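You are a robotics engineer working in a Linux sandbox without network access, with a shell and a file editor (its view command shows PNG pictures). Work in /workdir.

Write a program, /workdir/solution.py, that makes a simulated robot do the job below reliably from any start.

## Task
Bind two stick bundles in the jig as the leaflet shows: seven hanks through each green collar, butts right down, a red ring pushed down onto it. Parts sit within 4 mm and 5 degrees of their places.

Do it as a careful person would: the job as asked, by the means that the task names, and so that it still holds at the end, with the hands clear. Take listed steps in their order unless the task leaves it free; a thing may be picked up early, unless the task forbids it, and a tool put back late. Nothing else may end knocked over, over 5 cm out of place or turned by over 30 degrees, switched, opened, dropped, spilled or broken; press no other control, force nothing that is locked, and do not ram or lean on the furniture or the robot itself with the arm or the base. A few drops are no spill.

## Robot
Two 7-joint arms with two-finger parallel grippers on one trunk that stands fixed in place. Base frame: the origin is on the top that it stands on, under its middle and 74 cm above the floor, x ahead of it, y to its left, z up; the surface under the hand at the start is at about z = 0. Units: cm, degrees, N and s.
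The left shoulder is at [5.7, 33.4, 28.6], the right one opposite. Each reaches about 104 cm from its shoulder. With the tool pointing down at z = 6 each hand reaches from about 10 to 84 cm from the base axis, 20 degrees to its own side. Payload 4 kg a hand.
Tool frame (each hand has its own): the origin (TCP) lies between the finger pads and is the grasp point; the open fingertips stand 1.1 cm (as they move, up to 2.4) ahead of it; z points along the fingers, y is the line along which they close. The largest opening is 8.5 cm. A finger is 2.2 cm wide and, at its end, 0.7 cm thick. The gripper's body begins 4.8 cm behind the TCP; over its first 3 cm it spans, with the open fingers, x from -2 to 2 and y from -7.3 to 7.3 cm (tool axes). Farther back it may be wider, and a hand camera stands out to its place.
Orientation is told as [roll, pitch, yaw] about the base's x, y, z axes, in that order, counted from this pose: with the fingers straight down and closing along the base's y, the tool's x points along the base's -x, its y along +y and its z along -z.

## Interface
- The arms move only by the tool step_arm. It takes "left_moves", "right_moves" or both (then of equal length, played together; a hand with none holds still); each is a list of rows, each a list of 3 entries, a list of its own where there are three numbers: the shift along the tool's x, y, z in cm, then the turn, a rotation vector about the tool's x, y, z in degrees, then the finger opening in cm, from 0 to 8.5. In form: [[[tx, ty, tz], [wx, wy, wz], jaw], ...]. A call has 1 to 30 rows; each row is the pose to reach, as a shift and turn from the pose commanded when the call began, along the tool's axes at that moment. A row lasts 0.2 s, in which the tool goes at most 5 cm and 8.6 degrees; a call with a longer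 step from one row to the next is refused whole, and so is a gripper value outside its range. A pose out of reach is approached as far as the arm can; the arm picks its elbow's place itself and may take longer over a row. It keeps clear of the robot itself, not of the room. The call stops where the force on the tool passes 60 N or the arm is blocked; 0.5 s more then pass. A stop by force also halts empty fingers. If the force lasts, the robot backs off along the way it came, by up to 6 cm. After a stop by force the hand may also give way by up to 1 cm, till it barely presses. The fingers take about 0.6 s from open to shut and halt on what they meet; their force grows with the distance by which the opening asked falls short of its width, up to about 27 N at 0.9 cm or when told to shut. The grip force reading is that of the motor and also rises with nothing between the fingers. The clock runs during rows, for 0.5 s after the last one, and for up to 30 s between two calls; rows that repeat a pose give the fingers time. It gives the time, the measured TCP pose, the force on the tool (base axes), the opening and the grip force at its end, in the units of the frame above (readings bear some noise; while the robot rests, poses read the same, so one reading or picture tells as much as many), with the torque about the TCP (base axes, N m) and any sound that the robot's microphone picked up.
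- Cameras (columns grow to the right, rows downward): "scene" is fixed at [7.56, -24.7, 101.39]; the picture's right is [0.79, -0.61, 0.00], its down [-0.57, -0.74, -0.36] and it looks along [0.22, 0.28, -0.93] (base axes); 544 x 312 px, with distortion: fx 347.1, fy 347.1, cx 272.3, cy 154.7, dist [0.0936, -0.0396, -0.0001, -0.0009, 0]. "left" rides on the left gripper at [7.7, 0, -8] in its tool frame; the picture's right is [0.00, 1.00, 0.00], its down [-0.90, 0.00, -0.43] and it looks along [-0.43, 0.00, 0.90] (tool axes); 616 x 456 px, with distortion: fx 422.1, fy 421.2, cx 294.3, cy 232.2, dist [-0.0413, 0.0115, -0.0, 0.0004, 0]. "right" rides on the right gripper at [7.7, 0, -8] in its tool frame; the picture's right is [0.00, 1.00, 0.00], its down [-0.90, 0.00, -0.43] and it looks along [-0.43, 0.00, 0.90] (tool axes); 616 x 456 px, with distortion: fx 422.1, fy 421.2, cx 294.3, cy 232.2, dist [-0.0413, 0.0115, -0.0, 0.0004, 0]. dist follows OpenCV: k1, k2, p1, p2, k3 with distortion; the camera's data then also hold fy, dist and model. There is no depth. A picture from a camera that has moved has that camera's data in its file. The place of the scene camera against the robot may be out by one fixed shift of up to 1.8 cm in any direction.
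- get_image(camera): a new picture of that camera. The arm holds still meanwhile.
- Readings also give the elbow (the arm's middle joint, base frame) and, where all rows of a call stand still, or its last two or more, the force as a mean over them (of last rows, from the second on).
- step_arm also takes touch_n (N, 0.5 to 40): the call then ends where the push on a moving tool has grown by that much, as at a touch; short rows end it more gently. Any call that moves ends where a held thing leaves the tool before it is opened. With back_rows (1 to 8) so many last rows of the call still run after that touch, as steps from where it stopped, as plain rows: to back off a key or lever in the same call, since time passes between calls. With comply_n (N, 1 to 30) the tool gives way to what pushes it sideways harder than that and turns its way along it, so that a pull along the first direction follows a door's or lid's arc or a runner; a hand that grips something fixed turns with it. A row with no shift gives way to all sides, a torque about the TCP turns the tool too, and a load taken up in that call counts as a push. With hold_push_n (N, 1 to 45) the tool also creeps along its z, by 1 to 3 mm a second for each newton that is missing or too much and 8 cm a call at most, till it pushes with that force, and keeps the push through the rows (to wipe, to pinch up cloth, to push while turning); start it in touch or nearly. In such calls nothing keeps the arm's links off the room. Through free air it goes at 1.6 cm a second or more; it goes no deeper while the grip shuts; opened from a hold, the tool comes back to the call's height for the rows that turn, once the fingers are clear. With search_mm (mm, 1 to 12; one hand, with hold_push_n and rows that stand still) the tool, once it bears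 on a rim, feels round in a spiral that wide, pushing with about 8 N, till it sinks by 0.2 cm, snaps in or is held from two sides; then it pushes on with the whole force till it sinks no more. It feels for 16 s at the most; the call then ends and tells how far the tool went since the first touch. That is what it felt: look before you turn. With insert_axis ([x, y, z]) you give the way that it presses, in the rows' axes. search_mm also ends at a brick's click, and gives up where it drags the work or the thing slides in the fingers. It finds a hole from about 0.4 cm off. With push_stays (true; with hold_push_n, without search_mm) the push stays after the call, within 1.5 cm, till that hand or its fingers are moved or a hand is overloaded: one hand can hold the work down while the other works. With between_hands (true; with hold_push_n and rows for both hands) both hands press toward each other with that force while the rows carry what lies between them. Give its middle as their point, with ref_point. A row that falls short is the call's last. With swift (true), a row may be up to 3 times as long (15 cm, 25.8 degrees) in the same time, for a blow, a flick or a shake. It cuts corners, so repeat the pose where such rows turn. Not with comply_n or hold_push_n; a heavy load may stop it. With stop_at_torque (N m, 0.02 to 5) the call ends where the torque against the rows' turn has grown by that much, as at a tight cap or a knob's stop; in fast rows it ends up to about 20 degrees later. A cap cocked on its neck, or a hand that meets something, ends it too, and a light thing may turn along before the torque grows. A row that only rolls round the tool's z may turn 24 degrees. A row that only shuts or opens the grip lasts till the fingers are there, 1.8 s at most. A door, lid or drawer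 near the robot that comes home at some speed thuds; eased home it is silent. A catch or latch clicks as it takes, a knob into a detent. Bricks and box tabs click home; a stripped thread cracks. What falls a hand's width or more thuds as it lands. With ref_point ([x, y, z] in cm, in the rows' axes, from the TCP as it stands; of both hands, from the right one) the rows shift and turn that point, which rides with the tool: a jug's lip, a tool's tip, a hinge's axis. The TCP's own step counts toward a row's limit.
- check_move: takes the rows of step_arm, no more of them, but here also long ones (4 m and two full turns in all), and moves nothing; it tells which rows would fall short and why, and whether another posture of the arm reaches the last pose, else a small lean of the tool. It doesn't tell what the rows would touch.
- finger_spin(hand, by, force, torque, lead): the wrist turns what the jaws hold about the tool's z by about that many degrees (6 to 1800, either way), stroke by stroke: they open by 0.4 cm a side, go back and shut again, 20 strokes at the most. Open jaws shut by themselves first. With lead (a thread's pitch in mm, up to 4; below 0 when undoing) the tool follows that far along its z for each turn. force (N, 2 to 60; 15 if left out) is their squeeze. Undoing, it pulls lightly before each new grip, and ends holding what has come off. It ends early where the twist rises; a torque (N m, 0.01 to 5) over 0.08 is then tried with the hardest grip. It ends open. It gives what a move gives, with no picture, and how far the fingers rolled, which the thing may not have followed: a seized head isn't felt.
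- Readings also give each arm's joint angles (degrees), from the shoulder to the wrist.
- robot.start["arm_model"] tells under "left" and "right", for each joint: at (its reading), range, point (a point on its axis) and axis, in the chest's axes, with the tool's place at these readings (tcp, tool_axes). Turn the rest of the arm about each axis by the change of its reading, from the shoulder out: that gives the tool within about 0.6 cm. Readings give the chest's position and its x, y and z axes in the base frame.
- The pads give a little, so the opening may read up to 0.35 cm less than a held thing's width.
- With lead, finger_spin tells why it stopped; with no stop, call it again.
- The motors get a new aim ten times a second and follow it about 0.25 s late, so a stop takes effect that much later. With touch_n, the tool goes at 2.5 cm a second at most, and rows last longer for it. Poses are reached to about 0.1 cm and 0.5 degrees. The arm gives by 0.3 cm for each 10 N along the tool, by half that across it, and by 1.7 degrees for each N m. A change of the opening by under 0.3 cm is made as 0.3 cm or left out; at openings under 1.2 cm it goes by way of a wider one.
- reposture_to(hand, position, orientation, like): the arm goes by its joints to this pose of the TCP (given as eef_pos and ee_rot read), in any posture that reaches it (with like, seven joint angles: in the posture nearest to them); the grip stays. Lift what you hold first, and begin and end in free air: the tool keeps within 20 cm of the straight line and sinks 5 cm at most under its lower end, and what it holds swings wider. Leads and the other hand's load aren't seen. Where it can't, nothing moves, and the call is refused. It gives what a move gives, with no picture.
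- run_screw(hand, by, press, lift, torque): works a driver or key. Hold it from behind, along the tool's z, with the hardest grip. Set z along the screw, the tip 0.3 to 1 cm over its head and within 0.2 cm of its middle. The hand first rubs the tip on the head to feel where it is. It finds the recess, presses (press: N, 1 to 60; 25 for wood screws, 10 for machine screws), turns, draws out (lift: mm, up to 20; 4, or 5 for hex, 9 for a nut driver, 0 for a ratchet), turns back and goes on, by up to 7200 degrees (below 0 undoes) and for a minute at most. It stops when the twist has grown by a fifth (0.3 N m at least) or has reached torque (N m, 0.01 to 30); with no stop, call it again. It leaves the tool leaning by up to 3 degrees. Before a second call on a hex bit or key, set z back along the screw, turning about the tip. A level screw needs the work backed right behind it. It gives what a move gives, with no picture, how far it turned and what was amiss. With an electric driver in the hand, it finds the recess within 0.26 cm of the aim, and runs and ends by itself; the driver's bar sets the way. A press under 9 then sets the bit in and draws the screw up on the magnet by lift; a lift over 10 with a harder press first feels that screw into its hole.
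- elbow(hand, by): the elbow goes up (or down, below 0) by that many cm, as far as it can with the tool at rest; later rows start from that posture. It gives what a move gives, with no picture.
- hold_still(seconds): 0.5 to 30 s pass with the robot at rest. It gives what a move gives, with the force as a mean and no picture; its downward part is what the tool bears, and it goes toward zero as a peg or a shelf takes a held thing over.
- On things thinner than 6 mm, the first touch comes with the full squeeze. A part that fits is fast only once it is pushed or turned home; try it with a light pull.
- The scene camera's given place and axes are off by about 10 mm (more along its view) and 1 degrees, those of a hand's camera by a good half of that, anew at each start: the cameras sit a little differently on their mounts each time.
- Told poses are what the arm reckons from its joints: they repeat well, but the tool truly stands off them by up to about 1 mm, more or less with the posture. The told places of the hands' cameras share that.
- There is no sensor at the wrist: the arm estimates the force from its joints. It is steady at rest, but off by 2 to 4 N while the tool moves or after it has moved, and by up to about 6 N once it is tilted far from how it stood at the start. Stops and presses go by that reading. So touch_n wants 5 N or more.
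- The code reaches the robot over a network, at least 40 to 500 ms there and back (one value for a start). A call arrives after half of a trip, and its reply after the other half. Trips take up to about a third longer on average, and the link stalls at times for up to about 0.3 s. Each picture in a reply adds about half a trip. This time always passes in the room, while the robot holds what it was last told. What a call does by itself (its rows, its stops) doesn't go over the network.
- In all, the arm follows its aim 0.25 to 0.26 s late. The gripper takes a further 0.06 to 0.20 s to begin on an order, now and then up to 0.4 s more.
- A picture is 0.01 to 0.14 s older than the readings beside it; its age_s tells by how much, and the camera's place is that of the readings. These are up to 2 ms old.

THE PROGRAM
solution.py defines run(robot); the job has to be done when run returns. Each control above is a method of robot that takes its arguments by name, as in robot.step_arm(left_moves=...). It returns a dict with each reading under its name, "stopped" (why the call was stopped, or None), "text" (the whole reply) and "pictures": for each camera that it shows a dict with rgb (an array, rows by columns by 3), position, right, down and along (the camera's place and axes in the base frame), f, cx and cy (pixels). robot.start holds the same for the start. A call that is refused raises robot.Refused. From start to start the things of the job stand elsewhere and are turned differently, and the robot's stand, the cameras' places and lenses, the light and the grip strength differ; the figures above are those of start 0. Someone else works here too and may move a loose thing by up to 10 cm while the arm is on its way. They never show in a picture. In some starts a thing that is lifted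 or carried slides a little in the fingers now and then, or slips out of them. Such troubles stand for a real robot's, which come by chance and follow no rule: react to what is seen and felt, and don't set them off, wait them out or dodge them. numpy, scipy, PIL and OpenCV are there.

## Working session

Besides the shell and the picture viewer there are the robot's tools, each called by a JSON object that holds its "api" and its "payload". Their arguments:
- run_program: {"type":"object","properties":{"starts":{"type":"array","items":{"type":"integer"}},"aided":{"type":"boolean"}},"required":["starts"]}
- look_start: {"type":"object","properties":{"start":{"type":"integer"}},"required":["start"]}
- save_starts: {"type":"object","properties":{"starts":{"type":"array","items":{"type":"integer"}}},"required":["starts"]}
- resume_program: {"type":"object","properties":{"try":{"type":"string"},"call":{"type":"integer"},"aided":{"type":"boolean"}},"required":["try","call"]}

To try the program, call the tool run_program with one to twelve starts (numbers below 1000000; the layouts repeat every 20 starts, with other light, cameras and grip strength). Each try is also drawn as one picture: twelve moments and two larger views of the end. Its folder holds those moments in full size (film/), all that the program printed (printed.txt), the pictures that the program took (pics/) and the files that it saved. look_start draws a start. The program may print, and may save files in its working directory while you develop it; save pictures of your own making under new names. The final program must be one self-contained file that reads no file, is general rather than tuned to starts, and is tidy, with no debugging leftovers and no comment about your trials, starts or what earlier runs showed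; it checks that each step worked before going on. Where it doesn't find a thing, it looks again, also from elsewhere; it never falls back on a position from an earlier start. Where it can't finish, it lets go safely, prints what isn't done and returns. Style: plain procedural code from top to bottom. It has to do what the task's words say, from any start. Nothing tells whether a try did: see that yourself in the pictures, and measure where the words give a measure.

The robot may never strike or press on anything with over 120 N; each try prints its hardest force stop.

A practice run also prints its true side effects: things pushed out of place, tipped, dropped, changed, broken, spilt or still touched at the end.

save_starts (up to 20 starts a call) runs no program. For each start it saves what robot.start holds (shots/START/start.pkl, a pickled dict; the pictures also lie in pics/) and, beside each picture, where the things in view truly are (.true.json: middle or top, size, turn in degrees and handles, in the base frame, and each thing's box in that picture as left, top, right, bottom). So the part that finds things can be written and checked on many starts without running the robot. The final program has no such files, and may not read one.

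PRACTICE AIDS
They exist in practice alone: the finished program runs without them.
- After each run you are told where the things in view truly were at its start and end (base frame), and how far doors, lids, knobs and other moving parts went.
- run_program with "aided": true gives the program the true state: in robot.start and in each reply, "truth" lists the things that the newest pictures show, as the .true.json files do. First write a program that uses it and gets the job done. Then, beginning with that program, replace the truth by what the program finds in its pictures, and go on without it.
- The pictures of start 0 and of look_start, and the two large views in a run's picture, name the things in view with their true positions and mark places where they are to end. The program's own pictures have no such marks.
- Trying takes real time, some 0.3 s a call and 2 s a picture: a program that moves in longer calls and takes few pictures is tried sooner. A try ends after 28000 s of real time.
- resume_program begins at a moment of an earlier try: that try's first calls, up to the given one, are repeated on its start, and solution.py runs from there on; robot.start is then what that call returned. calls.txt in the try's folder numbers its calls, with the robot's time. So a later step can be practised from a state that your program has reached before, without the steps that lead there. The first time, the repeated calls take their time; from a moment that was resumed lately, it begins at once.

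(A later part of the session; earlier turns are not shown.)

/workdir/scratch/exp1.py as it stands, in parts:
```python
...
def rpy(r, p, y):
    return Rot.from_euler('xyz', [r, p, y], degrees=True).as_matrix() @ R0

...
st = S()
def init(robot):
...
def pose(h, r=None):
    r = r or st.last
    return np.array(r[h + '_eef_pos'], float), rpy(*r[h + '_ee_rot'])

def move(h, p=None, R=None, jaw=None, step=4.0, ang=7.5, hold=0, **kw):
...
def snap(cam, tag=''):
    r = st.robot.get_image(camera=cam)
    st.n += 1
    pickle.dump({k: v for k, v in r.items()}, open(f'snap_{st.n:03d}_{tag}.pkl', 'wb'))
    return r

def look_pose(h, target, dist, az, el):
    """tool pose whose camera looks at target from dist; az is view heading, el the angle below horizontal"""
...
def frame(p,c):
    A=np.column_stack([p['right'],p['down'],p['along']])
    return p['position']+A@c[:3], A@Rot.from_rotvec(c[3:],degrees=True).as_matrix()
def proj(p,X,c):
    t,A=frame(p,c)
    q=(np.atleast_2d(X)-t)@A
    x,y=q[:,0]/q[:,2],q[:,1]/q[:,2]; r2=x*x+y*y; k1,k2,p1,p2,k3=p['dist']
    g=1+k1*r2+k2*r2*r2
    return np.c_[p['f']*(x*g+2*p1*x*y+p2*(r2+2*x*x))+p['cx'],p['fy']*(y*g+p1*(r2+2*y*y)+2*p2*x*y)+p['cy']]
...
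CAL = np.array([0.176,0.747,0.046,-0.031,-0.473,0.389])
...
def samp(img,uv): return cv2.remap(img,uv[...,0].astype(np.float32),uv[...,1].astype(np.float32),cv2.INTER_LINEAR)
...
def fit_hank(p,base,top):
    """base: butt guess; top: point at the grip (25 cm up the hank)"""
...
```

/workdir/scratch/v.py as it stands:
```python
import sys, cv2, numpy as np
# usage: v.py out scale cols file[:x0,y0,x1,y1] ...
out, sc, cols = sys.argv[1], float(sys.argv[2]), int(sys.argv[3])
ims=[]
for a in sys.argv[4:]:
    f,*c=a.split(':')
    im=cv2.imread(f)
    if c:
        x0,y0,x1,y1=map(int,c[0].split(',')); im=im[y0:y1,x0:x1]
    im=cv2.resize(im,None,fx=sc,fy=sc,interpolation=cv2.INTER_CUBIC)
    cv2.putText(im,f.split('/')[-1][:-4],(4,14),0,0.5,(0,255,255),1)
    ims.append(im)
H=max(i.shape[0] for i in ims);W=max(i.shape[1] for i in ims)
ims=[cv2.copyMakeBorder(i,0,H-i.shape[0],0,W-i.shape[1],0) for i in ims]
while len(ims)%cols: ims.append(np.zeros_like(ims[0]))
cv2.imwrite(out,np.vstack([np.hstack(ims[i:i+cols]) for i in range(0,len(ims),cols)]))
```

{"api": "run_program", "payload": {"starts": [1]}}

```text
start 1: the program ran to its end; ended at 184 s after 100 calls; force stops 0; side effects: bind hank12 is still touched; picture: runs/004_start1/film.png
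truly, at the start (base frame, cm): palm stick hank middle [42.6, 34.5, 13.3], turned -90.0 degrees; palm stick hank middle [42.6, 29.5, 13.3], turned -90.0 degrees; palm stick hank middle [42.6, 24.5, 13.3], turned -90.0 degrees; palm stick hank middle [42.6, 19.5, 13.3], turned -90.0 degrees; palm stick hank middle [37.6, 32.0, 13.3], turned -90.0 degrees; palm stick hank middle [37.6, 27.0, 13.3], turned -90.0 degrees; palm stick hank middle [37.6, 22.0, 13.3], turned -90.0 degrees; green raffia collar middle [20.1, 14.8, 1.4], turned 90.0 degrees; red raffia ring middle [22.8, 25.9, 0.8], turned -108.0 degrees; palm stick hank middle [42.6, -17.5, 13.3], turned -90.0 degrees; palm stick hank middle [42.6, -22.5, 13.3], turned -90.0 degrees; palm stick hank middle [42.6, -27.5, 13.3], turned -90.0 degrees; palm stick hank middle [42.6, -32.5, 13.3], turned -90.0 degrees; palm stick hank middle [37.6, -20.0, 13.3], turned -90.0 degrees; palm stick hank middle [37.6, -25.0, 13.3], turned -90.0 degrees; palm stick hank middle [37.6, -30.0, 13.3], turned -90.0 degrees
truly, at the end (base frame, cm): palm stick hank middle [42.6, 34.5, 13.3], turned -90.0 degrees; palm stick hank middle [42.6, 29.5, 13.3], turned -90.0 degrees; palm stick hank middle [42.6, 24.5, 13.3], turned -90.0 degrees; palm stick hank middle [42.6, 19.5, 13.3], turned -90.0 degrees; palm stick hank middle [37.6, 32.0, 13.3], turned -90.0 degrees; palm stick hank middle [37.6, 27.0, 13.3], turned -90.0 degrees; palm stick hank middle [37.6, 22.0, 13.3], turned -90.0 degrees; green raffia collar middle [20.1, 14.8, 1.4], turned 90.0 degrees; red raffia ring middle [22.8, 25.9, 0.8], turned -108.0 degrees; palm stick hank middle [42.6, -17.5, 13.3], turned -90.0 degrees; palm stick hank middle [42.6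, -22.5, 13.3], turned -90.0 degrees; palm stick hank middle [42.6, -27.5, 13.3], turned -90.0 degrees; palm stick hank middle [34.5, -5.3, 20.1], turned -90.0 degrees; palm stick hank middle [37.6, -25.0, 13.3], turned -90.0 degrees; palm stick hank middle [37.6, -30.0, 13.3], turned -90.0 degrees; green raffia collar middle [34.6, -6.0, 4.8], turned 60.0 degrees
  4.19] [1.8, 1.9, 0.3] [-0.26, 0.27, -0.02] None
TRY [0.15, 0] in hand [-0.11  0.18 24.4 ] before [ 0.15 -0.05  6.09] end [0.17 0.   4.13] [0.4, 1.7, -1.2] [-0.2, -0.18, 0.04] None
TRY [0.2, 0] in hand [1.00e-02 3.50e-01 2.44e+01] before [0.25 0.05 6.06] end [ 0.26 -0.01  4.14] [0.2, 1.7, -0.6] [-0.35, -0.17, -0.16] None
TRY [0.25, 0] in hand [-0.05  0.16 24.4 ] before [ 0.16 -0.01  6.07] end [0.19 0.05 4.16] [-0.2, 1.8, -0.9] [-0.29, -0.09, -0.13] None
TRY [0.3, 0] in hand [-1.00e-02  1.50e-01  2.44e+01] before [0.29 0.05 6.04] end [0.25 0.01 4.17] [0.8, 2.3, 0.9] [-0.45, 0.23, -0.06] None
STOP stopped in row 7 (right hand): the force on the tool changed by as much as was asked; the commanded pose now lies on the row's line, as far along as the tool got
TRY [0.4, 0] in hand [-1.00e-02  1.60e-01  2.44e+01] before [ 0.46 -0.01  6.06] end [0.47 0.04 5.75] [-0.1, 0.2, -0.2] [0.03, 0.11, -0.1] stopped in row 7 (right hand): the force on the tool changed by as much as was asked; the commanded pose now lies on the row's line, as far along as the tool got
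TRY [0, 0.1] in hand [-0.08  0.13 24.4 ] before [0.05 0.12 6.08] end [0.02 0.08 4.17] [-0.3, 0.6, 0.4] [-0.01, -0.05, -0.06] None
TRY [0, 0.15] in hand [-0.14  0.09 24.41] before [0.03 0.18 6.1 ] end [0.01 0.15 4.18] [0.4, 1.7, -0.8] [-0.48, -0.03, -0.09] None
TRY [0, 0.2] in hand [-0.19  0.15 24.4 ] before [0.03 0.27 6.12] end [0.01 0.22 4.25] [0.3, 2.0, 0.4] [-0.33, 0.13, 0.02] None
TRY [0, 0.25] in hand [-0.35  0.2  24.4 ] before [0.03 0.31 6.05] end [-0.05  0.24  4.19] [0.7, 0.8, 0.9] [0.1, -0.02, -0.18] None
STOP stopped in row 8 (right hand): the force on the tool changed by as much as was asked; the commanded pose now lies on the row's line, as far along as the tool got
TRY [0, 0.3] in hand [-0.65  0.16 24.4 ] before [-0.06  0.3   6.06] end [-0.04  0.29  5.71] [0.1, 1.9, -0.4] [-0.3, 0.08, -0.01] stopped in row 8 (right hand): the force on the tool changed by as much as was asked; the commanded pose now lies on the row's line, as far along as the tool got
STOP stopped in row 8 (right hand): the force on the tool changed by as much as was asked; the commanded pose now lies on the row's line, as far along as the tool got
TRY [0, 0.4] in hand [-0.7   0.23 24.4 ] before [-0.05  0.44  6.11] end [-0.02  0.45  5.75] [1.2, -0.4, -0.5] [0.14, 0.2, 0.01] stopped in row 8 (right hand): the force on the tool changed by as much as was asked; the commanded pose now lies on the row's line, as far along as the tool got
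```

```bash
cd /workdir && D=runs/004_start1; head -22 $D/printed.txt | sed 's/pics.*//; s/ T \[[^]]*\]//' | cut -c1-220; python3 scratch/v.py scratch/b.png 0.78 4 $(ls $D/pics/*.png | tail -n +4 | head -16)
```

```text
 right t 3.8 pos [37.03, -3.04, 40.01] cmd [37. -3. 40.] rot [0.0, -0.1, 0.1] F [1.0, 0.5, -1.0] w 8.5 0.0 q [42.4, 16.2, -2.2, 70.2, 0.7, 93.5, 135.6] 
 right t 7.4 pos [24.02, -5.52, 29.98] cmd [24.  -5.5 30. ] rot [0.1, -0.1, -90.1] F [0.9, 0.8, -0.9] w 8.5 0.1 q [56.1, 4.1, -0.7, 103.8, 0.2, 72.2, 33.2] 
 right t 10.5 pos [18.7, -5.59, 9.93] cmd [18.7 -5.6 10. ] rot [0.1, -0.2, -89.9] F [0.8, 1.3, -0.1] w 7.03 0.1 q [63.9, 20.2, -1.4, 129.7, 1.2, 30.3, 23.9] 
 right t 13.1 pos [18.71, -5.57, 3.42] cmd [18.7 -5.6  3.5] rot [0.0, -0.1, -90.0] F [-0.5, 0.6, -1.0] w 7.03 0.1 q [64.2, 31.1, -1.0, 133.1, 2.1, 16.0, 23.0] 
light right t 14.6 pos [18.71, -5.57, 3.46] cmd [18.7 -5.6  3.5] rot [0.0, -0.1, -90.0] F [-0.4, 0.6, -0.9] w 4.72 19.0 q [64.2, 31.0, -1.0, 133.1, 2.1, 16.0, 23.0] 
hard right t 16.4 pos [18.71, -5.57, 3.47] cmd [18.7 -5.6  3.5] rot [0.0, -0.1, -90.0] F [-0.5, 0.6, -0.7] w 4.72 31.1 q [64.2, 31.0, -1.0, 133.1, 2.1, 16.0, 23.0] 
 right t 21.3 pos [34.66, -6.07, 12.0] cmd [34.68 -6.08 12.  ] rot [0.0, -0.1, -90.0] F [0.3, 1.3, -0.2] w 4.72 31.2 q [43.0, 26.0, 0.0, 112.2, 0.1, 41.9, 46.9] 
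 right t 24.0 pos [34.68, -6.13, 7.96] cmd [34.68 -6.08  8.  ] rot [0.0, -0.1, -90.0] F [0.2, 1.1, -0.2] w 4.72 30.8 q [42.9, 30.7, -0.2, 114.6, 0.4, 34.8, 46.7] 
STOP stopped in row 15 (right hand): the force on the tool changed by as much as was asked; the commanded pose now lies on the row's line, as far along as the tool got
seat right t 28.9 pos [34.65, -6.05, 6.91] cmd [34.65 -6.05  6.91] rot [0.0, -0.1, -90.0] F [0.7, 1.7, 1.1] w 4.72 31.0 q [42.9, 32.0, -0.3, 115.1, 0.5, 32.9, 46.5] 
 right t 30.9 pos [34.67, -6.06, 6.99] cmd [34.65 -6.05  7.06] rot [0.1, -0.1, -90.0] F [0.8, 1.5, 0.0] w 4.72 30.9 q [42.9, 31.9, -0.3, 115.1, 0.5, 33.0, 46.5] 
 right t 32.4 pos [34.65, -6.06, 7.09] cmd [34.65 -6.05  7.06] rot [0.1, -0.1, -90.0] F [1.5, 1.4, -0.2] w 6.05 0.0 q [42.9, 31.8, -0.3, 115.1, 0.5, 33.2, 46.5] 
 right t 34.1 pos [34.73, -6.13, 12.03] cmd [34.68 -6.08 12.  ] rot [0.1, 0.0, -90.0] F [0.8, 0.4, -0.9] w 6.05 0.1 q [42.4, 25.9, -0.8, 112.3, 0.7, 41.7, 46.4] 
 right t 39.9 pos [34.69, -6.25, 32.04] cmd [34.68 -6.08 32.  ] rot [0.1, 0.2, -90.1] F [-0.8, 0.1, -1.6] w 3.04 0.0 q [38.4, 11.7, -5.4, 90.9, 1.0, 77.2, 46.0] 
 right t 42.7 pos [37.43, -20.29, 31.99] cmd [ 37.5 -20.1  32. ] rot [0.2, 0.3, -90.1] F [0.7, 2.7, -0.8] w 3.04 0.0 q [23.2, 4.4, 1.8, 99.6, -0.4, 75.8, 68.5] 
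 right t 45.4 pos [37.46, -20.21, 25.15] cmd [ 37.5 -20.1  25.2] rot [0.1, 0.2, -90.1] F [-0.2, 0.8, 0.0] w 3.04 0.1 q [22.8, 7.9, 1.2, 108.9, -0.4, 63.1, 68.4] 
 right t 46.7 pos [37.24, -20.14, 25.19] cmd [ 37.2 -20.1  25.2] rot [0.2, 0.2, -90.1] F [0.3, 0.4, -0.4] w 3.04 0.1 q [23.0, 7.6, 1.1, 109.2, -0.3, 63.0, 68.2] 
 right t 48.5 pos [37.25, -20.15, 25.19] cmd [ 37.2 -20.1  25.2] rot [0.1, 0.2, -90.1] F [0.2, 0.4, -0.3] w 1.05 32.0 q [23.0, 7.6, 1.1, 109.1, -0.4, 63.1, 68.2] 
 right t 51.2 pos [37.16, -20.19, 31.99] cmd [ 37.2 -20.1  32. ] rot [0.2, 0.2, -90.1] F [0.2, 1.3, -0.4] w 1.05 31.4 q [22.8, 4.2, 0.9, 99.9, -0.2, 75.7, 68.0] 
 right t 54.8 pos [34.65, -6.11, 31.94] cmd [34.68 -6.08 32.  ] rot [0.1, 0.2, -90.1] F [-0.4, 0.6, 0.2] w 1.05 31.7 q [36.5, 12.0, -8.0, 90.8, 1.6, 77.1, 45.2] 
TRY [0, 0] in hand [-0.08  0.13 24.4 ] before [-0.03 -0.01  6.07] end [0.04 0.02 4.18] [0.3, 2.6, 0.4] [-0.42, 0.09, 0.08] None
TRY [0.1, 0] in hand [-0.11  0.18 24.4 ] before [ 0.04 -0.06  6.08] end [ 0.08 -0.03  4.19] [1.8, 1.9, 0.3] [-0.26, 0.27, -0.02] None
```

View /workdir/scratch/b.png

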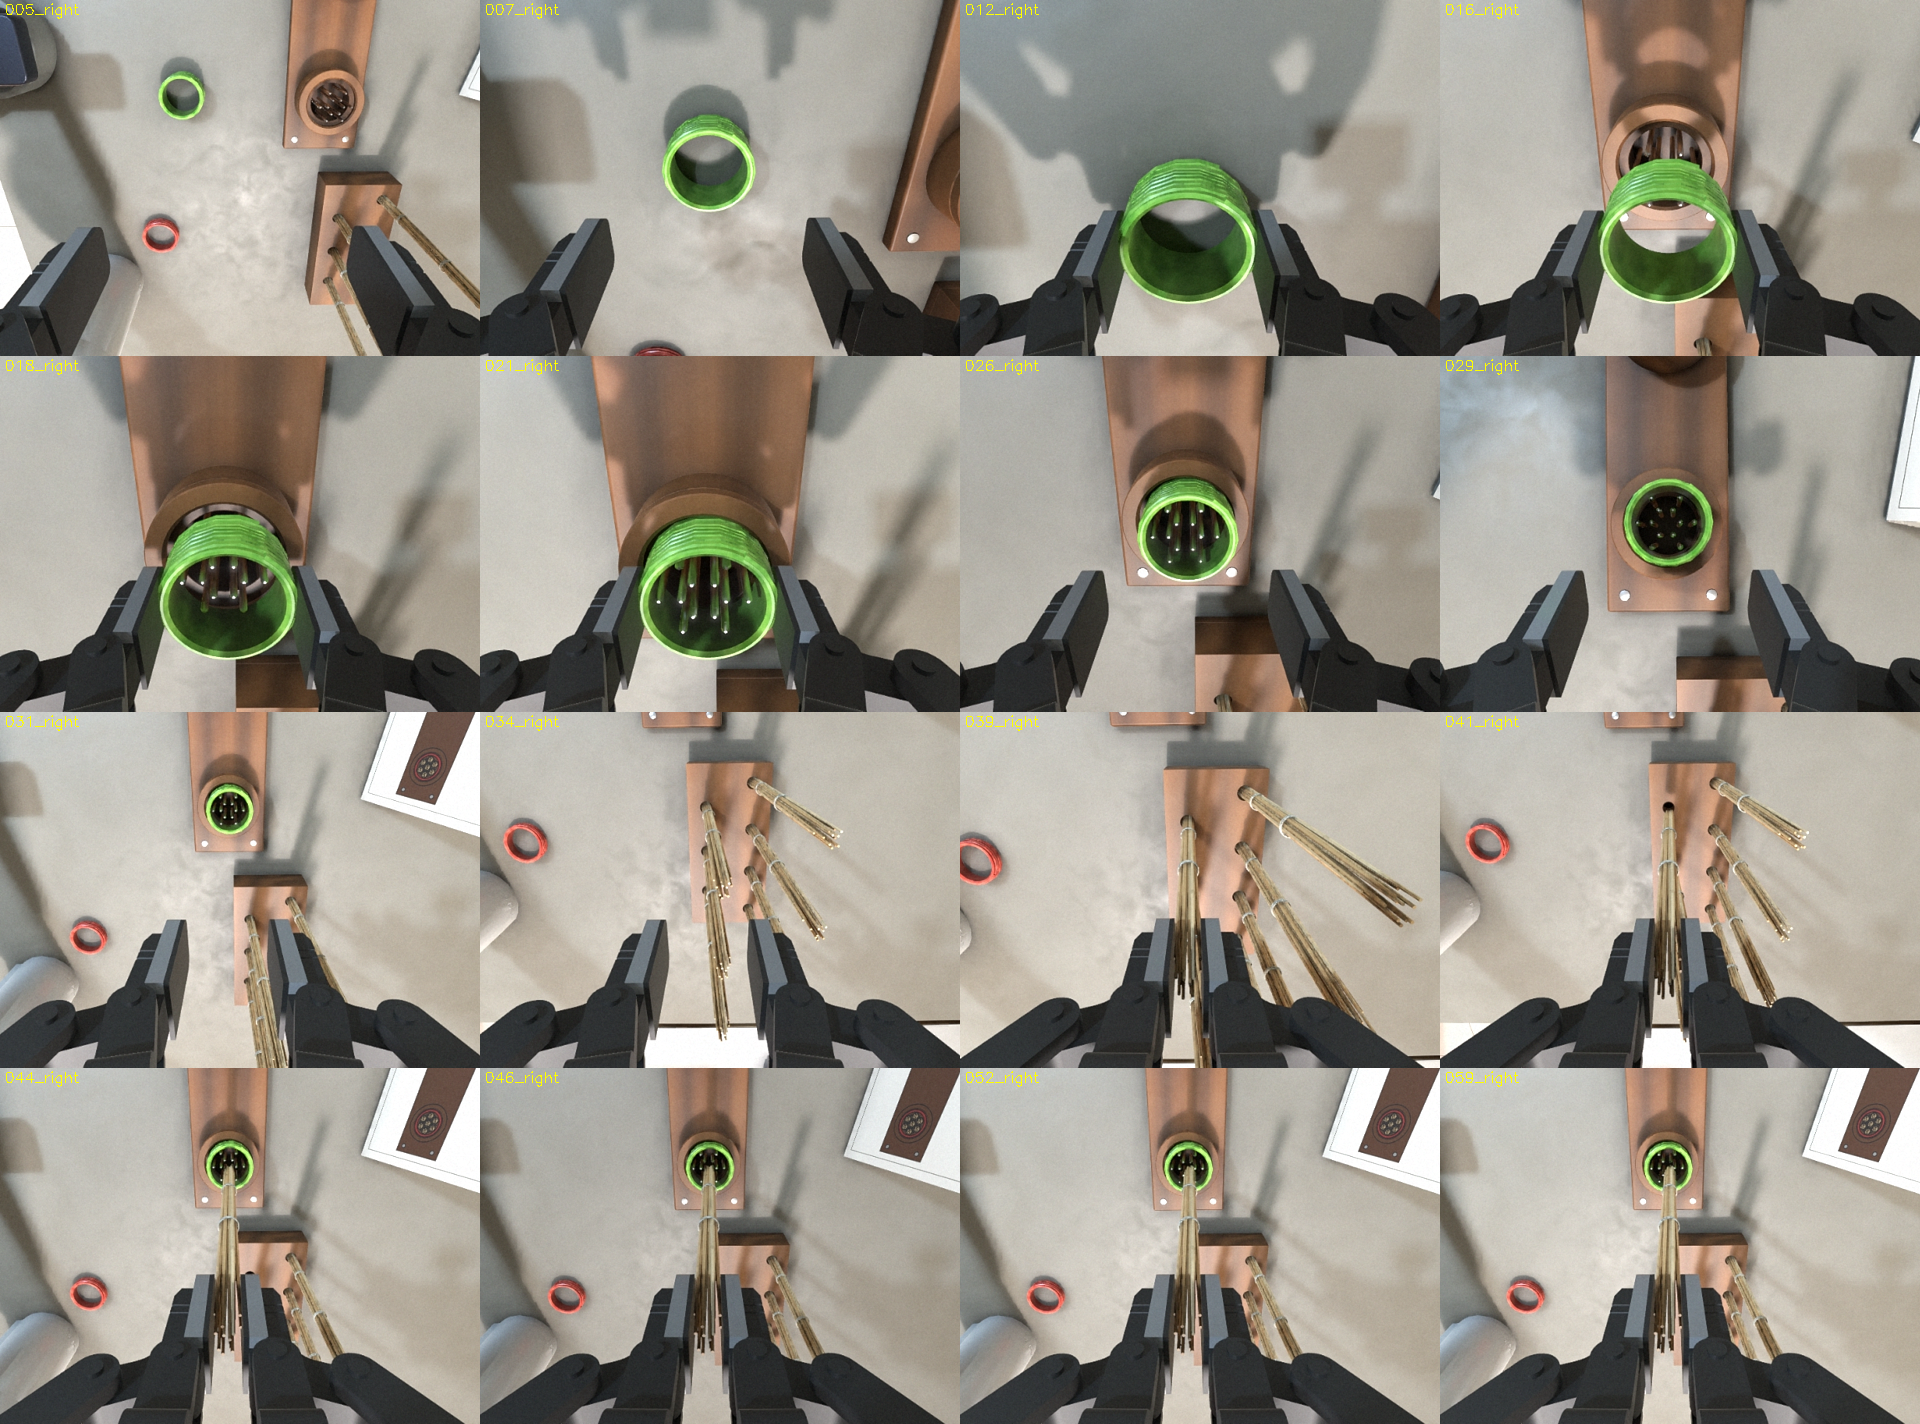

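```bash
cd /workdir && grep -n "" runs/004_start1/calls.txt | sed -n 20,27p; cat scratch/exp1.py - > solution.py <<'E'

def path(h, pts, **kw):
    for p in pts:
        r = move(h, p, **kw)
        if r['stopped']: break
    return r

def run(robot):
    init(robot)
    h = 'right'
    V = rpy(0, 0, -90)
    S = J + [0, -7, 0]
    holes = [(42.2,-17.6),(37.2,-20.1),(42.2,-22.6),(37.2,-25.1),(42.2,-27.6),(37.2,-30.1),(42.2,-32.6)]
    cells = [None, 90, 30, -30, 150, 210, 270]
    for (x, y), a in zip(holes, cells):
        H = np.array([x, y, 0])
        move(h, H + [0.5, 0, 32], V, jaw=3)
        move(h, H + [0.5, 0, 25.2], step=2)
        move(h, H + [0, 0, 25.2])
        move(h, jaw=0)
        move(h, H + [0, 0, 32], step=1.5)
        move(h, [x, -13, 32], step=2)
        move(h, S + [4.5, -3, 32], step=2)
        r = snap(h, 'hover'); p, R = pose(h)
        v = fit_hank(r['pictures'][h], p + R @ [0, 0, 24.4], p + R @ [0, 0, -0.6])
        b = R.T @ (v[:3] - p)
        def tcp(butt): return butt - pose(h)[1] @ b
        if a is None:
            cell = S.copy(); u = np.array([1., 0, 0])
        else:
            u = np.array([np.cos(np.radians(a)), np.sin(np.radians(a)), 0]); cell = S + 1.37 * u
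            aa = a if a <= 90 else a - 360
            for t in np.linspace(-30, aa, 2 + abs(aa + 30) // 50)[1:]:
                move(h, S + [4.5 * np.cos(np.radians(t)), 4.5 * np.sin(np.radians(t)), 32], step=2)
        move(h, tcp(cell + 1.5 * u + [0, 0, 6.9]), step=1)
        move(h, tcp(cell + [0, 0, 6.9]), step=0.4); p, R = pose(h)
        e = cell - (p + R @ b)
        q = st.cmd[h][0] + [e[0], e[1], -0.4]
        move(h, q, step=0.2); p, R = pose(h); b1 = p + R @ b - cell
        r = move(h, q - [0, 0, 2.1], step=0.1, touch_n=5); p, R = pose(h)
        print('TRY', a, 'in hand', b.round(2), 'before', b1.round(2), 'end', (p + R @ b - cell).round(2), r[h + '_force'], r[h + '_torque'], r['stopped'])
        move(h, jaw=2.2, hold=2); print(st.last['text'][-200:] if 'sound' in st.last['text'] else '')
        move(h, [p[0], p[1], 32], V, step=2)
        snap(h, 'after')
    p, R = look_pose(h, S + [0, 0, 26], 16, -90, 90)
    move(h, p + [0, 0, 3], R); move(h, p, R); snap(h, 'top')
    move(h, S + [0, 0, 36], V)
    p, R = look_pose(h, S + [0, 0, 18], 30, 0, 40)
    move(h, [20, -6, 36], rpy(0, 0, 0), jaw=8.5); move(h, p, R); snap(h, 'side')
E
```

```text
20:20 34.1 s step_arm
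21:21 34.6 s get_image
22:22 36.8 s step_arm
23:23 37.4 s get_image
24:24 39.9 s step_arm
25:25 40.5 s get_image
26:26 42.7 s step_arm
27:27 43.4 s get_image
```

{"api": "resume_program", "payload": {"try": "004_start1", "call": 24}}

```text
start 1: the program ran to its end; ended at 267 s after 127 calls; force stops 0; side effects: none; picture: runs/005_start1/film.png
truly, at the start (base frame, cm): palm stick hank middle [42.6, 34.5, 13.3], turned -90.0 degrees; palm stick hank middle [42.6, 29.5, 13.3], turned -90.0 degrees; palm stick hank middle [42.6, 24.5, 13.3], turned -90.0 degrees; palm stick hank middle [42.6, 19.5, 13.3], turned -90.0 degrees; palm stick hank middle [37.6, 32.0, 13.3], turned -90.0 degrees; palm stick hank middle [37.6, 27.0, 13.3], turned -90.0 degrees; palm stick hank middle [37.6, 22.0, 13.3], turned -90.0 degrees; green raffia collar middle [20.1, 14.8, 1.4], turned 90.0 degrees; red raffia ring middle [22.8, 25.9, 0.8], turned -108.0 degrees; palm stick hank middle [42.6, -17.5, 13.3], turned -90.0 degrees; palm stick hank middle [42.6, -22.5, 13.3], turned -90.0 degrees; palm stick hank middle [42.6, -27.5, 13.3], turned -90.0 degrees; palm stick hank middle [42.6, -32.5, 13.3], turned -90.0 degrees; palm stick hank middle [37.6, -20.0, 13.3], turned -90.0 degrees; palm stick hank middle [37.6, -25.0, 13.3], turned -90.0 degrees; palm stick hank middle [37.6, -30.0, 13.3], turned -90.0 degrees
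truly, at the end (base frame, cm): palm stick hank middle [42.6, 34.5, 13.3], turned -90.0 degrees; palm stick hank middle [42.6, 29.5, 13.3], turned -90.0 degrees; palm stick hank middle [42.6, 24.5, 13.3], turned -90.0 degrees; palm stick hank middle [42.6, 19.5, 13.3], turned -90.0 degrees; palm stick hank middle [37.6, 32.0, 13.3], turned -90.0 degrees; palm stick hank middle [37.6, 27.0, 13.3], turned -90.0 degrees; palm stick hank middle [37.6, 22.0, 13.3], turned -90.0 degrees; green raffia collar middle [20.1, 14.8, 1.4], turned 90.0 degrees; red raffia ring middle [22.8, 25.9, 0.8], turned -108.0 degrees; palm stick hank middle [34.5, -6.0, 13.7], turned -89.0 degrees; palm stick hank middle [32.1, -19.6, 1.3], turned 156.0 degrees; palm stick hank middle [33.4, -5.3, 13.7], turned -89.0 degrees; palm stick hank middle [54.7, -12.3, 0.6], turned -141.0 degrees; palm stick hank middle [39.6, 5.8, 1.7], turned -71.0 degrees; palm stick hank middle [35.7, -6.7, 13.7], turned -89.0 degrees; palm stick hank middle [33.3, -6.7, 13.7], turned -87.0 degrees
TRY None in hand [ 0.03  0.15 24.39] before [0.01 0.02 6.42] end [0.02 0.07 4.37] [0.9, 1.4, 0.5] [-0.09, 0.14, 0.14] None

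STOP stopped in row 12 (right hand): the force on the tool changed by as much as was asked; the commanded pose now lies on the row's line, as far along as the tool got
TRY 90 in hand [ 0.12  0.51 24.39] before [-0.03  0.07  6.43] end [0.01 0.01 5.7 ] [1.5, 2.2, -0.8] [-0.46, 0.22, -0.05] stopped in row 12 (right hand): the force on the tool changed by as much as was asked; the commanded pose now lies on the row's line, as far along as the tool got

STOP stopped in row 8 (right hand): the force on the tool changed by as much as was asked; the commanded pose now lies on the row's line, as far along as the tool got
TRY 30 in hand [-0.08 -0.29 24.4 ] before [-0.04 -0.12  6.5 ] end [ 0.04 -0.04  6.21] [0.6, 1.3, 0.3] [-0.33, -0.14, -0.03] stopped in row 8 (right hand): the force on the tool changed by as much as was asked; the commanded pose now lies on the row's line, as far along as the tool got

TRY -30 in hand [7.00e-02 1.00e-02 2.44e+01] before [ 0.03 -0.05  6.49] end [-0.01 -0.04  4.41] [0.3, 1.8, 0.1] [-0.27, -0.08, 0.06] None

TRY 150 in hand [ 0.2  -0.26 24.4 ] before [-0.01 -0.07  6.5 ] end [-0.    0.01  4.36] [0.5, 0.6, 0.2] [0.03, 0.24, 0.06] None

STOP stopped in row 12 (right hand): the force on the tool changed by as much as was asked; the commanded pose now lies on the row's line, as far along as the tool got
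TRY 210 in hand [ 0.09 -0.25 24.4 ] before [-0.01  0.01  6.54] end [-0.02  0.01  5.74] [1.1, 1.8, -1.0] [-0.31, 0.17, 0.04] stopped in row 12 (right hand): the force on the tool changed by as much as was asked; the commanded pose now lies on the row's line, as far along as the tool got

STOP stopped in row 12 (right hand): the force on the tool changed by as much as was asked; the commanded pose now lies on the row's line, as far along as the tool got
TRY 270 in hand [ 0.22  0.59 24.39] before [ 0.   -0.01  6.53] end [0.05 0.05 5.76] [-0.4, 1.3, 0.1] [-0.07, -0.15, -0.03] stopped in row 12 (right hand): the force on the tool changed by as much as was asked; the commanded pose now lies on the row's line, as far along as the tool got
```

```bash
cd /workdir && D=runs/005_start1; python3 scratch/v.py scratch/b.png 1.25 6 $(ls $D/pics/*.png | tail -n 16 | head -12| sed 's/$/:170,40,420,400/')
```

```text
(no output)
```

View /workdir/scratch/b.png

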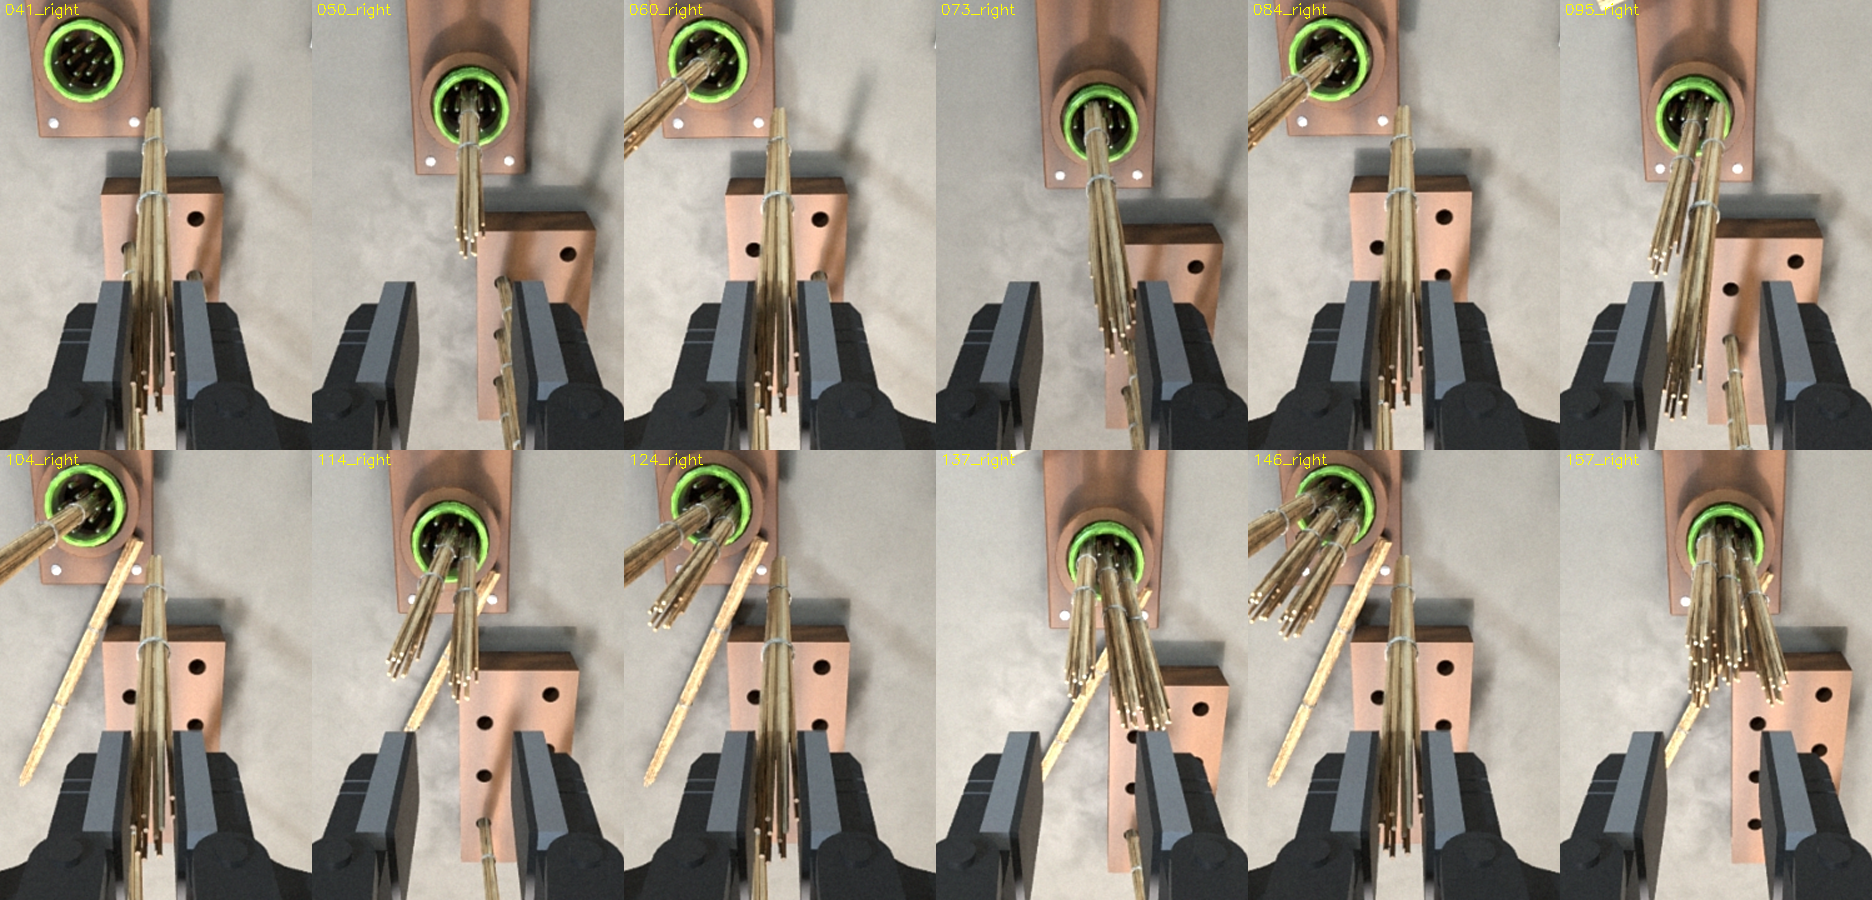

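```bash
cd /workdir && cat > scratch/hank1.py <<'E'
from scipy.ndimage import gaussian_filter1d, map_coordinates
def yellow(p):
    im=np.log(p['rgb'].astype(np.float32)+12)
    return (im[...,0]+im[...,1])/2-im[...,2]
def fit_hank(p,B,G,dbg=None):
    """B butt guess, G point 25 cm up the axis"""
    eye=frame(p,CAL)[0]; Y=yellow(p); L=np.log(p['rgb'][...,2].astype(np.float32)+12)
    B=np.array(B,float);G=np.array(G,float)
    def axes():
        ax=(G-B)/np.linalg.norm(G-B); e=eye-B; e-=ax*(e@ax); e/=np.linalg.norm(e); return ax,e,np.cross(ax,e)
    def at(img,X): return samp(img,proj(p,X.reshape(-1,3),CAL).reshape(X.shape[:-1]+(2,)))
    ax,e,f=axes()
    hs=np.arange(2,19,0.25); ts=np.arange(-2.5,2.51,0.025)
    strip=at(Y,B+hs[:,None,None]*ax+ts[None,:,None]*f)
    g=np.clip(gaussian_filter1d(strip,3,axis=1,order=1)*10,-.2,.2)
    box=np.roll(g,23,1)-np.roll(g,-23,1)
    tb,tg=np.meshgrid(np.arange(-1.5,1.51,0.02),np.arange(-.5,.51,0.02),indexing='ij')
    t=tb[...,None]+(tg-tb)[...,None]*hs/25
    sc=map_coordinates(box,[np.broadcast_to(np.arange(len(hs)),t.shape),(t-ts[0])/0.025],order=1).mean(-1)
    k=np.unravel_index(sc.argmax(),sc.shape)
    B+=tb[k]*f; G+=tg[k]*f
    ax,e,f=axes()
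    a=np.radians(np.linspace(-50,50,11))[:,None]
    hs=np.arange(-6,22,0.02)
    ring=np.cos(a)*e+np.sin(a)*f
    X=B+hs[:,None,None]*ax+0.595*ring
    y=at(Y,X).mean(1); l=at(L,X).mean(1)
    if dbg is not None: dbg.update(hs=hs,y=y,l=l,sc=sc.max(),B=B.copy())
    seen=[]
    for h0,sg in ((7.8,18),(15.33,11)):
        r=gaussian_filter1d(y-0.5*l,sg,order=2)
        m=np.abs(hs-h0)<3; seen.append(hs[m][r[m].argmax()])
    yb=at(Y,B+hs[:,None,None]*ax+0.54*ring).mean(1)
    r=gaussian_filter1d(yb,25,order=1); m=np.abs(hs)<5; hb=hs[m][r[m].argmax()]
    U=proj(p,np.array([B+h*ax+r*e for h,r in ((hb,.54),(seen[0],.595),(seen[1],.595))]),CAL)
    def res(v):
        b=B+v[0]*e+v[2]*ax; g=G+v[1]*e+v[2]*ax; a=(g-b)/25
        d=proj(p,np.array([b+h*a+r*e for h,r in ((0,.54),(7.8,.595),(15.33,.595))]),CAL)-U
        return np.r_[d[:,1]/[.6,.3,.3],v[1]/0.1,v[2]/0.1]
    s=least_squares(res,np.zeros(3)); v=s.x
    if dbg is not None: dbg.update(seen=np.round([hb]+seen,2),res=s.fun.round(1))
    return np.r_[B+v[0]*e+v[2]*ax,G+v[1]*e+v[2]*ax]
E
cat > scratch/t1.py <<'E'
exec(open('scratch/exp1.py').read()); exec(open('scratch/hank1.py').read())
import glob
for f in sorted(glob.glob('runs/00[45]_start1/snap*hover*')):
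    pic=pickle.load(open(f,'rb'))['pictures']['right']
    A=np.column_stack([pic['right'],pic['down'],pic['along']])
    Ct=np.array([[0, 1, 0], [-0.9015, 0, -0.4329], [-0.4329, 0, 0.9015]]).T
    R=A@Ct.T; p=pic['position']-R@[7.7,0,-8]
    d={}
    v=fit_hank(pic,p+R@[0,0,24.4],p+R@[0,0,-.6],d)
    print(f[5:8],(R.T@(v[:3]-p)).round(2),(R.T@(v[3:]-p)).round(2),round(d['sc'],3),d['seen'],d['res'])
E
python3 scratch/t1.py
```

```text
004 [ 0.43  0.29 24.31] [-0.04 -0.16 -0.69] 0.173 [-1.04  6.42 15.1 ] [-4.9  4.1 -1.7 -0.5  0.9]
004 [-0.26  0.18 24.48] [ 0.23 -0.09 -0.53] 0.157 [ 1.98  7.96 15.16] [-3.7  2.5 -0.4  2.3 -0.7]
004 [ 0.28  0.22 24.46] [-0.2  -0.11 -0.54] 0.16 [-4.98  7.9  15.18] [12.4 -9.6  3.3 -2.  -0.6]
004 [-2.000e-02  1.400e-01  2.446e+01] [ 0.03 -0.1  -0.54] 0.167 [-0.76  7.96 15.2 ] [ 3.4 -2.8  1.2  0.3 -0.6]
004 [ 0.71 -0.55 24.31] [ 0.15 -0.49 -0.69] 0.164 [-0.56  4.84 14.56] [-12.7  10.   -3.6   1.4   0.9]
004 [ 0.73 -0.66 24.32] [ 0.16 -0.49 -0.68] 0.167 [-0.74  4.82 14.52] [-12.2   9.6  -3.4   1.4   0.8]
004 [ 0.72 -0.66 24.32] [ 0.16 -0.49 -0.68] 0.17 [-0.78  4.84 14.5 ] [-11.9   9.4  -3.3   1.5   0.8]
004 [ 0.04  0.18 24.47] [ 0.01 -0.1  -0.53] 0.174 [-1.48  7.9  15.14] [ 5.  -4.1  1.6  0.1 -0.7]
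004 [-0.09  0.24 24.49] [ 0.03 -0.12 -0.51] 0.175 [-1.12  8.26 15.22] [ 6.1 -5.   2.   0.2 -0.9]
004 [-0.11  0.21 24.46] [-0.04 -0.1  -0.54] 0.17 [-1.04  8.42 15.38] [ 6.4 -5.1  1.9 -0.4 -0.6]
004 [ 0.73  0.41 24.21] [-0.38 -0.19 -0.78] 0.163 [-4.44  6.44 15.42] [ 1.6 -0.4 -0.7 -3.9  1.9]
004 [-0.55  0.36 24.47] [ 0.11 -0.15 -0.53] 0.166 [ 2.26  9.06 15.62] [ 1.  -1.1  0.7  1.1 -0.7]
004 [-0.29  0.36 24.5 ] [-0.21 -0.17 -0.51] 0.159 [-2.7   9.52 15.7 ] [ 16.6 -13.    4.6  -2.1  -0.9]
005 [-0.05 -0.12 24.38] [-0.05 -0.16 -0.62] 0.204 [ 0.14  8.06 15.5 ] [ 0.7 -0.4  0.  -0.6  0.2]
005 [-0.1  -0.1  24.38] [-0.01 -0.1  -0.62] 0.24 [ 0.86  8.04 15.5 ] [-1.4  1.1 -0.5 -0.1  0.2]
005 [-1.000e-02 -8.000e-02  2.443e+01] [ 0.11 -0.17 -0.57] 0.236 [ 0.4   7.58 15.14] [-1.7  1.2 -0.2  1.  -0.3]
005 [ 0.03 -0.22 24.45] [ 0.14  0.25 -0.55] 0.226 [ 0.34  7.4  15.02] [-2.2  1.5 -0.2  1.5 -0.5]
005 [-2.000e-02 -1.800e-01  2.442e+01] [ 0.12  0.22 -0.58] 0.243 [ 0.9   7.5  15.16] [-3.6  2.7 -0.7  1.2 -0.2]
005 [-0.   -0.2  24.46] [ 0.17  0.2  -0.54] 0.247 [ 0.66  7.42 15.  ] [-2.9  1.9 -0.3  1.8 -0.6]
005 [-0.05 -0.1  24.44] [ 0.11 -0.1  -0.56] 0.239 [ 0.54  7.72 15.18] [-1.4  0.9 -0.1  1.  -0.4]
```

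```bash
cd /workdir && cat scratch/exp1.py scratch/hank1.py - > solution.py <<'E'

def run(robot):
    init(robot)
    h = 'right'
    V = rpy(0, 0, -90)
    S = J + [0, -7, 0]
    holes = [(42.2,-17.6),(37.2,-20.1),(42.2,-22.6),(37.2,-25.1),(42.2,-27.6),(37.2,-30.1),(42.2,-32.6)]
    cells = [None, 90, 30, -30, 150, 210, 270]
    def around(a0, a1):
        for t in np.linspace(a0, a1, 2 + abs(a1 - a0) // 50)[1:]:
            move(h, S + [4.5 * np.cos(np.radians(t)), 4.5 * np.sin(np.radians(t)), 32], step=2)
    for (x, y), a in zip(holes, cells):
        H = np.array([x, y, 0])
        move(h, H + [0.5, 0, 32], V, jaw=3)
        move(h, H + [0.5, 0, 25.2], step=2)
        move(h, H + [0, 0, 25.2])
        move(h, jaw=0)
        move(h, H + [0, 0, 32], step=1.5)
        move(h, [x, -13, 32], step=2)
        move(h, [28, -12, 32], step=2)
        for k in range(4):
            move(h, S + [-7.5, 0, 32], V, step=2)
            r = snap(h, 'hover'); p, R = pose(h); d = {}
            v = fit_hank(r['pictures'][h], p + R @ [0, 0, 24.4], p + R @ [0, 0, -0.6], d)
            b = R.T @ (v[:3] - p)
            def tcp(butt): return butt - pose(h)[1] @ b
            if a is None:
                cell = S.copy(); u = np.array([-1., 0, 0])
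            else:
                u = np.array([np.cos(np.radians(a)), np.sin(np.radians(a)), 0]); cell = S + 1.37 * u
                around(180, a % 360)
            move(h, tcp(cell + 1.5 * u + [0, 0, 6.9]), step=1)
            move(h, tcp(cell + [0, 0, 6.9]), step=0.4); p, R = pose(h)
            e = cell - (p + R @ b)
            q = st.cmd[h][0] + [e[0], e[1], -0.4]
            move(h, q, step=0.2); p, R = pose(h); b1 = p + R @ b - cell
            r = move(h, q - [0, 0, 2.1], step=0.1, touch_n=5); p, R = pose(h)
            print('TRY', a, 'in hand', b.round(2), d['seen'], 'before', b1.round(2), 'end', (p + R @ b - cell).round(2), r[h + '_force'], r[h + '_torque'], bool(r['stopped']))
            if not r['stopped']: break
            move(h, [p[0], p[1], 32], V, step=2)
            move(h, S + 4.5 * u + [0, 0, 32], V, step=2)
            if a is not None: around(a % 360, 180)
        move(h, jaw=2.2, hold=2)
        move(h, [p[0], p[1], 32], V, step=2)
        snap(h, 'after')
    p, R = look_pose(h, S + [0, 0, 26], 16, -90, 90)
    move(h, p + [0, 0, 3], R); move(h, p, R); snap(h, 'top')
    move(h, S + [0, 0, 36], V)
    p, R = look_pose(h, S + [0, 0, 18], 30, 0, 40)
    move(h, [20, -6, 36], rpy(0, 0, 0), jaw=8.5); move(h, p, R); snap(h, 'side')
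E
```

```text
(no output)
```

{"api": "resume_program", "payload": {"try": "004_start1", "call": 24}}

```text
start 1: the program ran to its end; ended at 299 s after 133 calls; force stops 0; side effects: none; picture: runs/006_start1/film.png
truly, at the start (base frame, cm): palm stick hank middle [42.6, 34.5, 13.3], turned -90.0 degrees; palm stick hank middle [42.6, 29.5, 13.3], turned -90.0 degrees; palm stick hank middle [42.6, 24.5, 13.3], turned -90.0 degrees; palm stick hank middle [42.6, 19.5, 13.3], turned -90.0 degrees; palm stick hank middle [37.6, 32.0, 13.3], turned -90.0 degrees; palm stick hank middle [37.6, 27.0, 13.3], turned -90.0 degrees; palm stick hank middle [37.6, 22.0, 13.3], turned -90.0 degrees; green raffia collar middle [20.1, 14.8, 1.4], turned 90.0 degrees; red raffia ring middle [22.8, 25.9, 0.8], turned -108.0 degrees; palm stick hank middle [42.6, -17.5, 13.3], turned -90.0 degrees; palm stick hank middle [42.6, -22.5, 13.3], turned -90.0 degrees; palm stick hank middle [42.6, -27.5, 13.3], turned -90.0 degrees; palm stick hank middle [42.6, -32.5, 13.3], turned -90.0 degrees; palm stick hank middle [37.6, -20.0, 13.3], turned -90.0 degrees; palm stick hank middle [37.6, -25.0, 13.3], turned -90.0 degrees; palm stick hank middle [37.6, -30.0, 13.3], turned -90.0 degrees
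truly, at the end (base frame, cm): palm stick hank middle [42.6, 34.5, 13.3], turned -90.0 degrees; palm stick hank middle [42.6, 29.5, 13.3], turned -90.0 degrees; palm stick hank middle [42.6, 24.5, 13.3], turned -90.0 degrees; palm stick hank middle [42.6, 19.5, 13.3], turned -90.0 degrees; palm stick hank middle [37.6, 32.0, 13.3], turned -90.0 degrees; palm stick hank middle [37.6, 27.0, 13.3], turned -90.0 degrees; palm stick hank middle [37.6, 22.0, 13.3], turned -90.0 degrees; green raffia collar middle [20.1, 14.8, 1.4], turned 90.0 degrees; red raffia ring middle [22.8, 25.9, 0.8], turned -108.0 degrees; palm stick hank middle [34.5, -6.0, 13.7], turned -90.0 degrees; palm stick hank middle [35.7, -5.3, 13.7], turned -98.0 degrees; palm stick hank middle [33.2, -5.3, 13.7], turned -90.0 degrees; palm stick hank middle [34.5, -7.3, 13.7], turned -90.0 degrees; palm stick hank middle [34.5, -4.6, 13.7], turned -92.0 degrees; palm stick hank middle [35.7, -6.7, 13.7], turned -90.0 degrees; palm stick hank middle [33.4, -6.7, 13.7], turned -90.0 degrees
TRY None in hand [-0.15  0.06 24.34] [ 1.14  8.22 15.68] before [ 0.04 -0.03  6.42] end [0.05 0.01 4.31] [0.1, 1.0, 0.2] [-0.18, -0.18, -0.01] False
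TRY 90 in hand [-0.13  0.04 24.36] [ 1.1   8.12 15.6 ] before [ 0.   -0.05  6.44] end [ 0.   -0.02  4.32] [0.2, 1.4, 0.9] [-0.19, 0.07, -0.24] False
TRY 30 in hand [-0.11  0.04 24.38] [ 0.84  8.02 15.48] before [0.03 0.03 6.43] end [-0.02  0.03  4.35] [-0.3, 1.3, 0.7] [-0.16, -0.04, -0.13] False
TRY -30 in hand [-0.15  0.06 24.34] [ 1.14  8.24 15.7 ] before [ 0.04 -0.05  6.46] end [ 0.03 -0.02  4.35] [1.0, 1.6, 0.1] [-0.04, 0.11, 0.04] False
TRY 150 in hand [-0.09  0.1  24.36] [ 0.9   7.98 15.54] before [0.01 0.07 6.5 ] end [-0.03  0.06  4.36] [0.3, 2.3, 0.8] [-0.47, -0.01, -0.02] False
TRY 210 in hand [-0.17  0.08 24.37] [ 1.16  8.24 15.62] before [ 0.02 -0.01  6.41] end [ 0.   -0.04  4.3 ] [-0.1, 1.9, -0.2] [-0.1, 0.08, -0.06] False
TRY 270 in hand [-0.15  0.08 24.35] [ 1.12  8.24 15.68] before [-0.01  0.01  6.47] end [ 0.03 -0.    4.35] [0.8, 0.1, 0.0] [-0.09, -0.05, -0.08] False
```

```bash
cd /workdir && D=runs/006_start1; python3 scratch/v.py scratch/b.png 1.5 2 $(ls $D/pics/*.png | tail -n 4); tail -8 $D/calls.txt
```

```text
150 286.1 s get_image
151 288.3 s step_arm
152 289.5 s step_arm
153 290.1 s get_image
154 292.1 s step_arm
155 295.6 s step_arm
156 297.5 s step_arm
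157 298.1 s get_image
```

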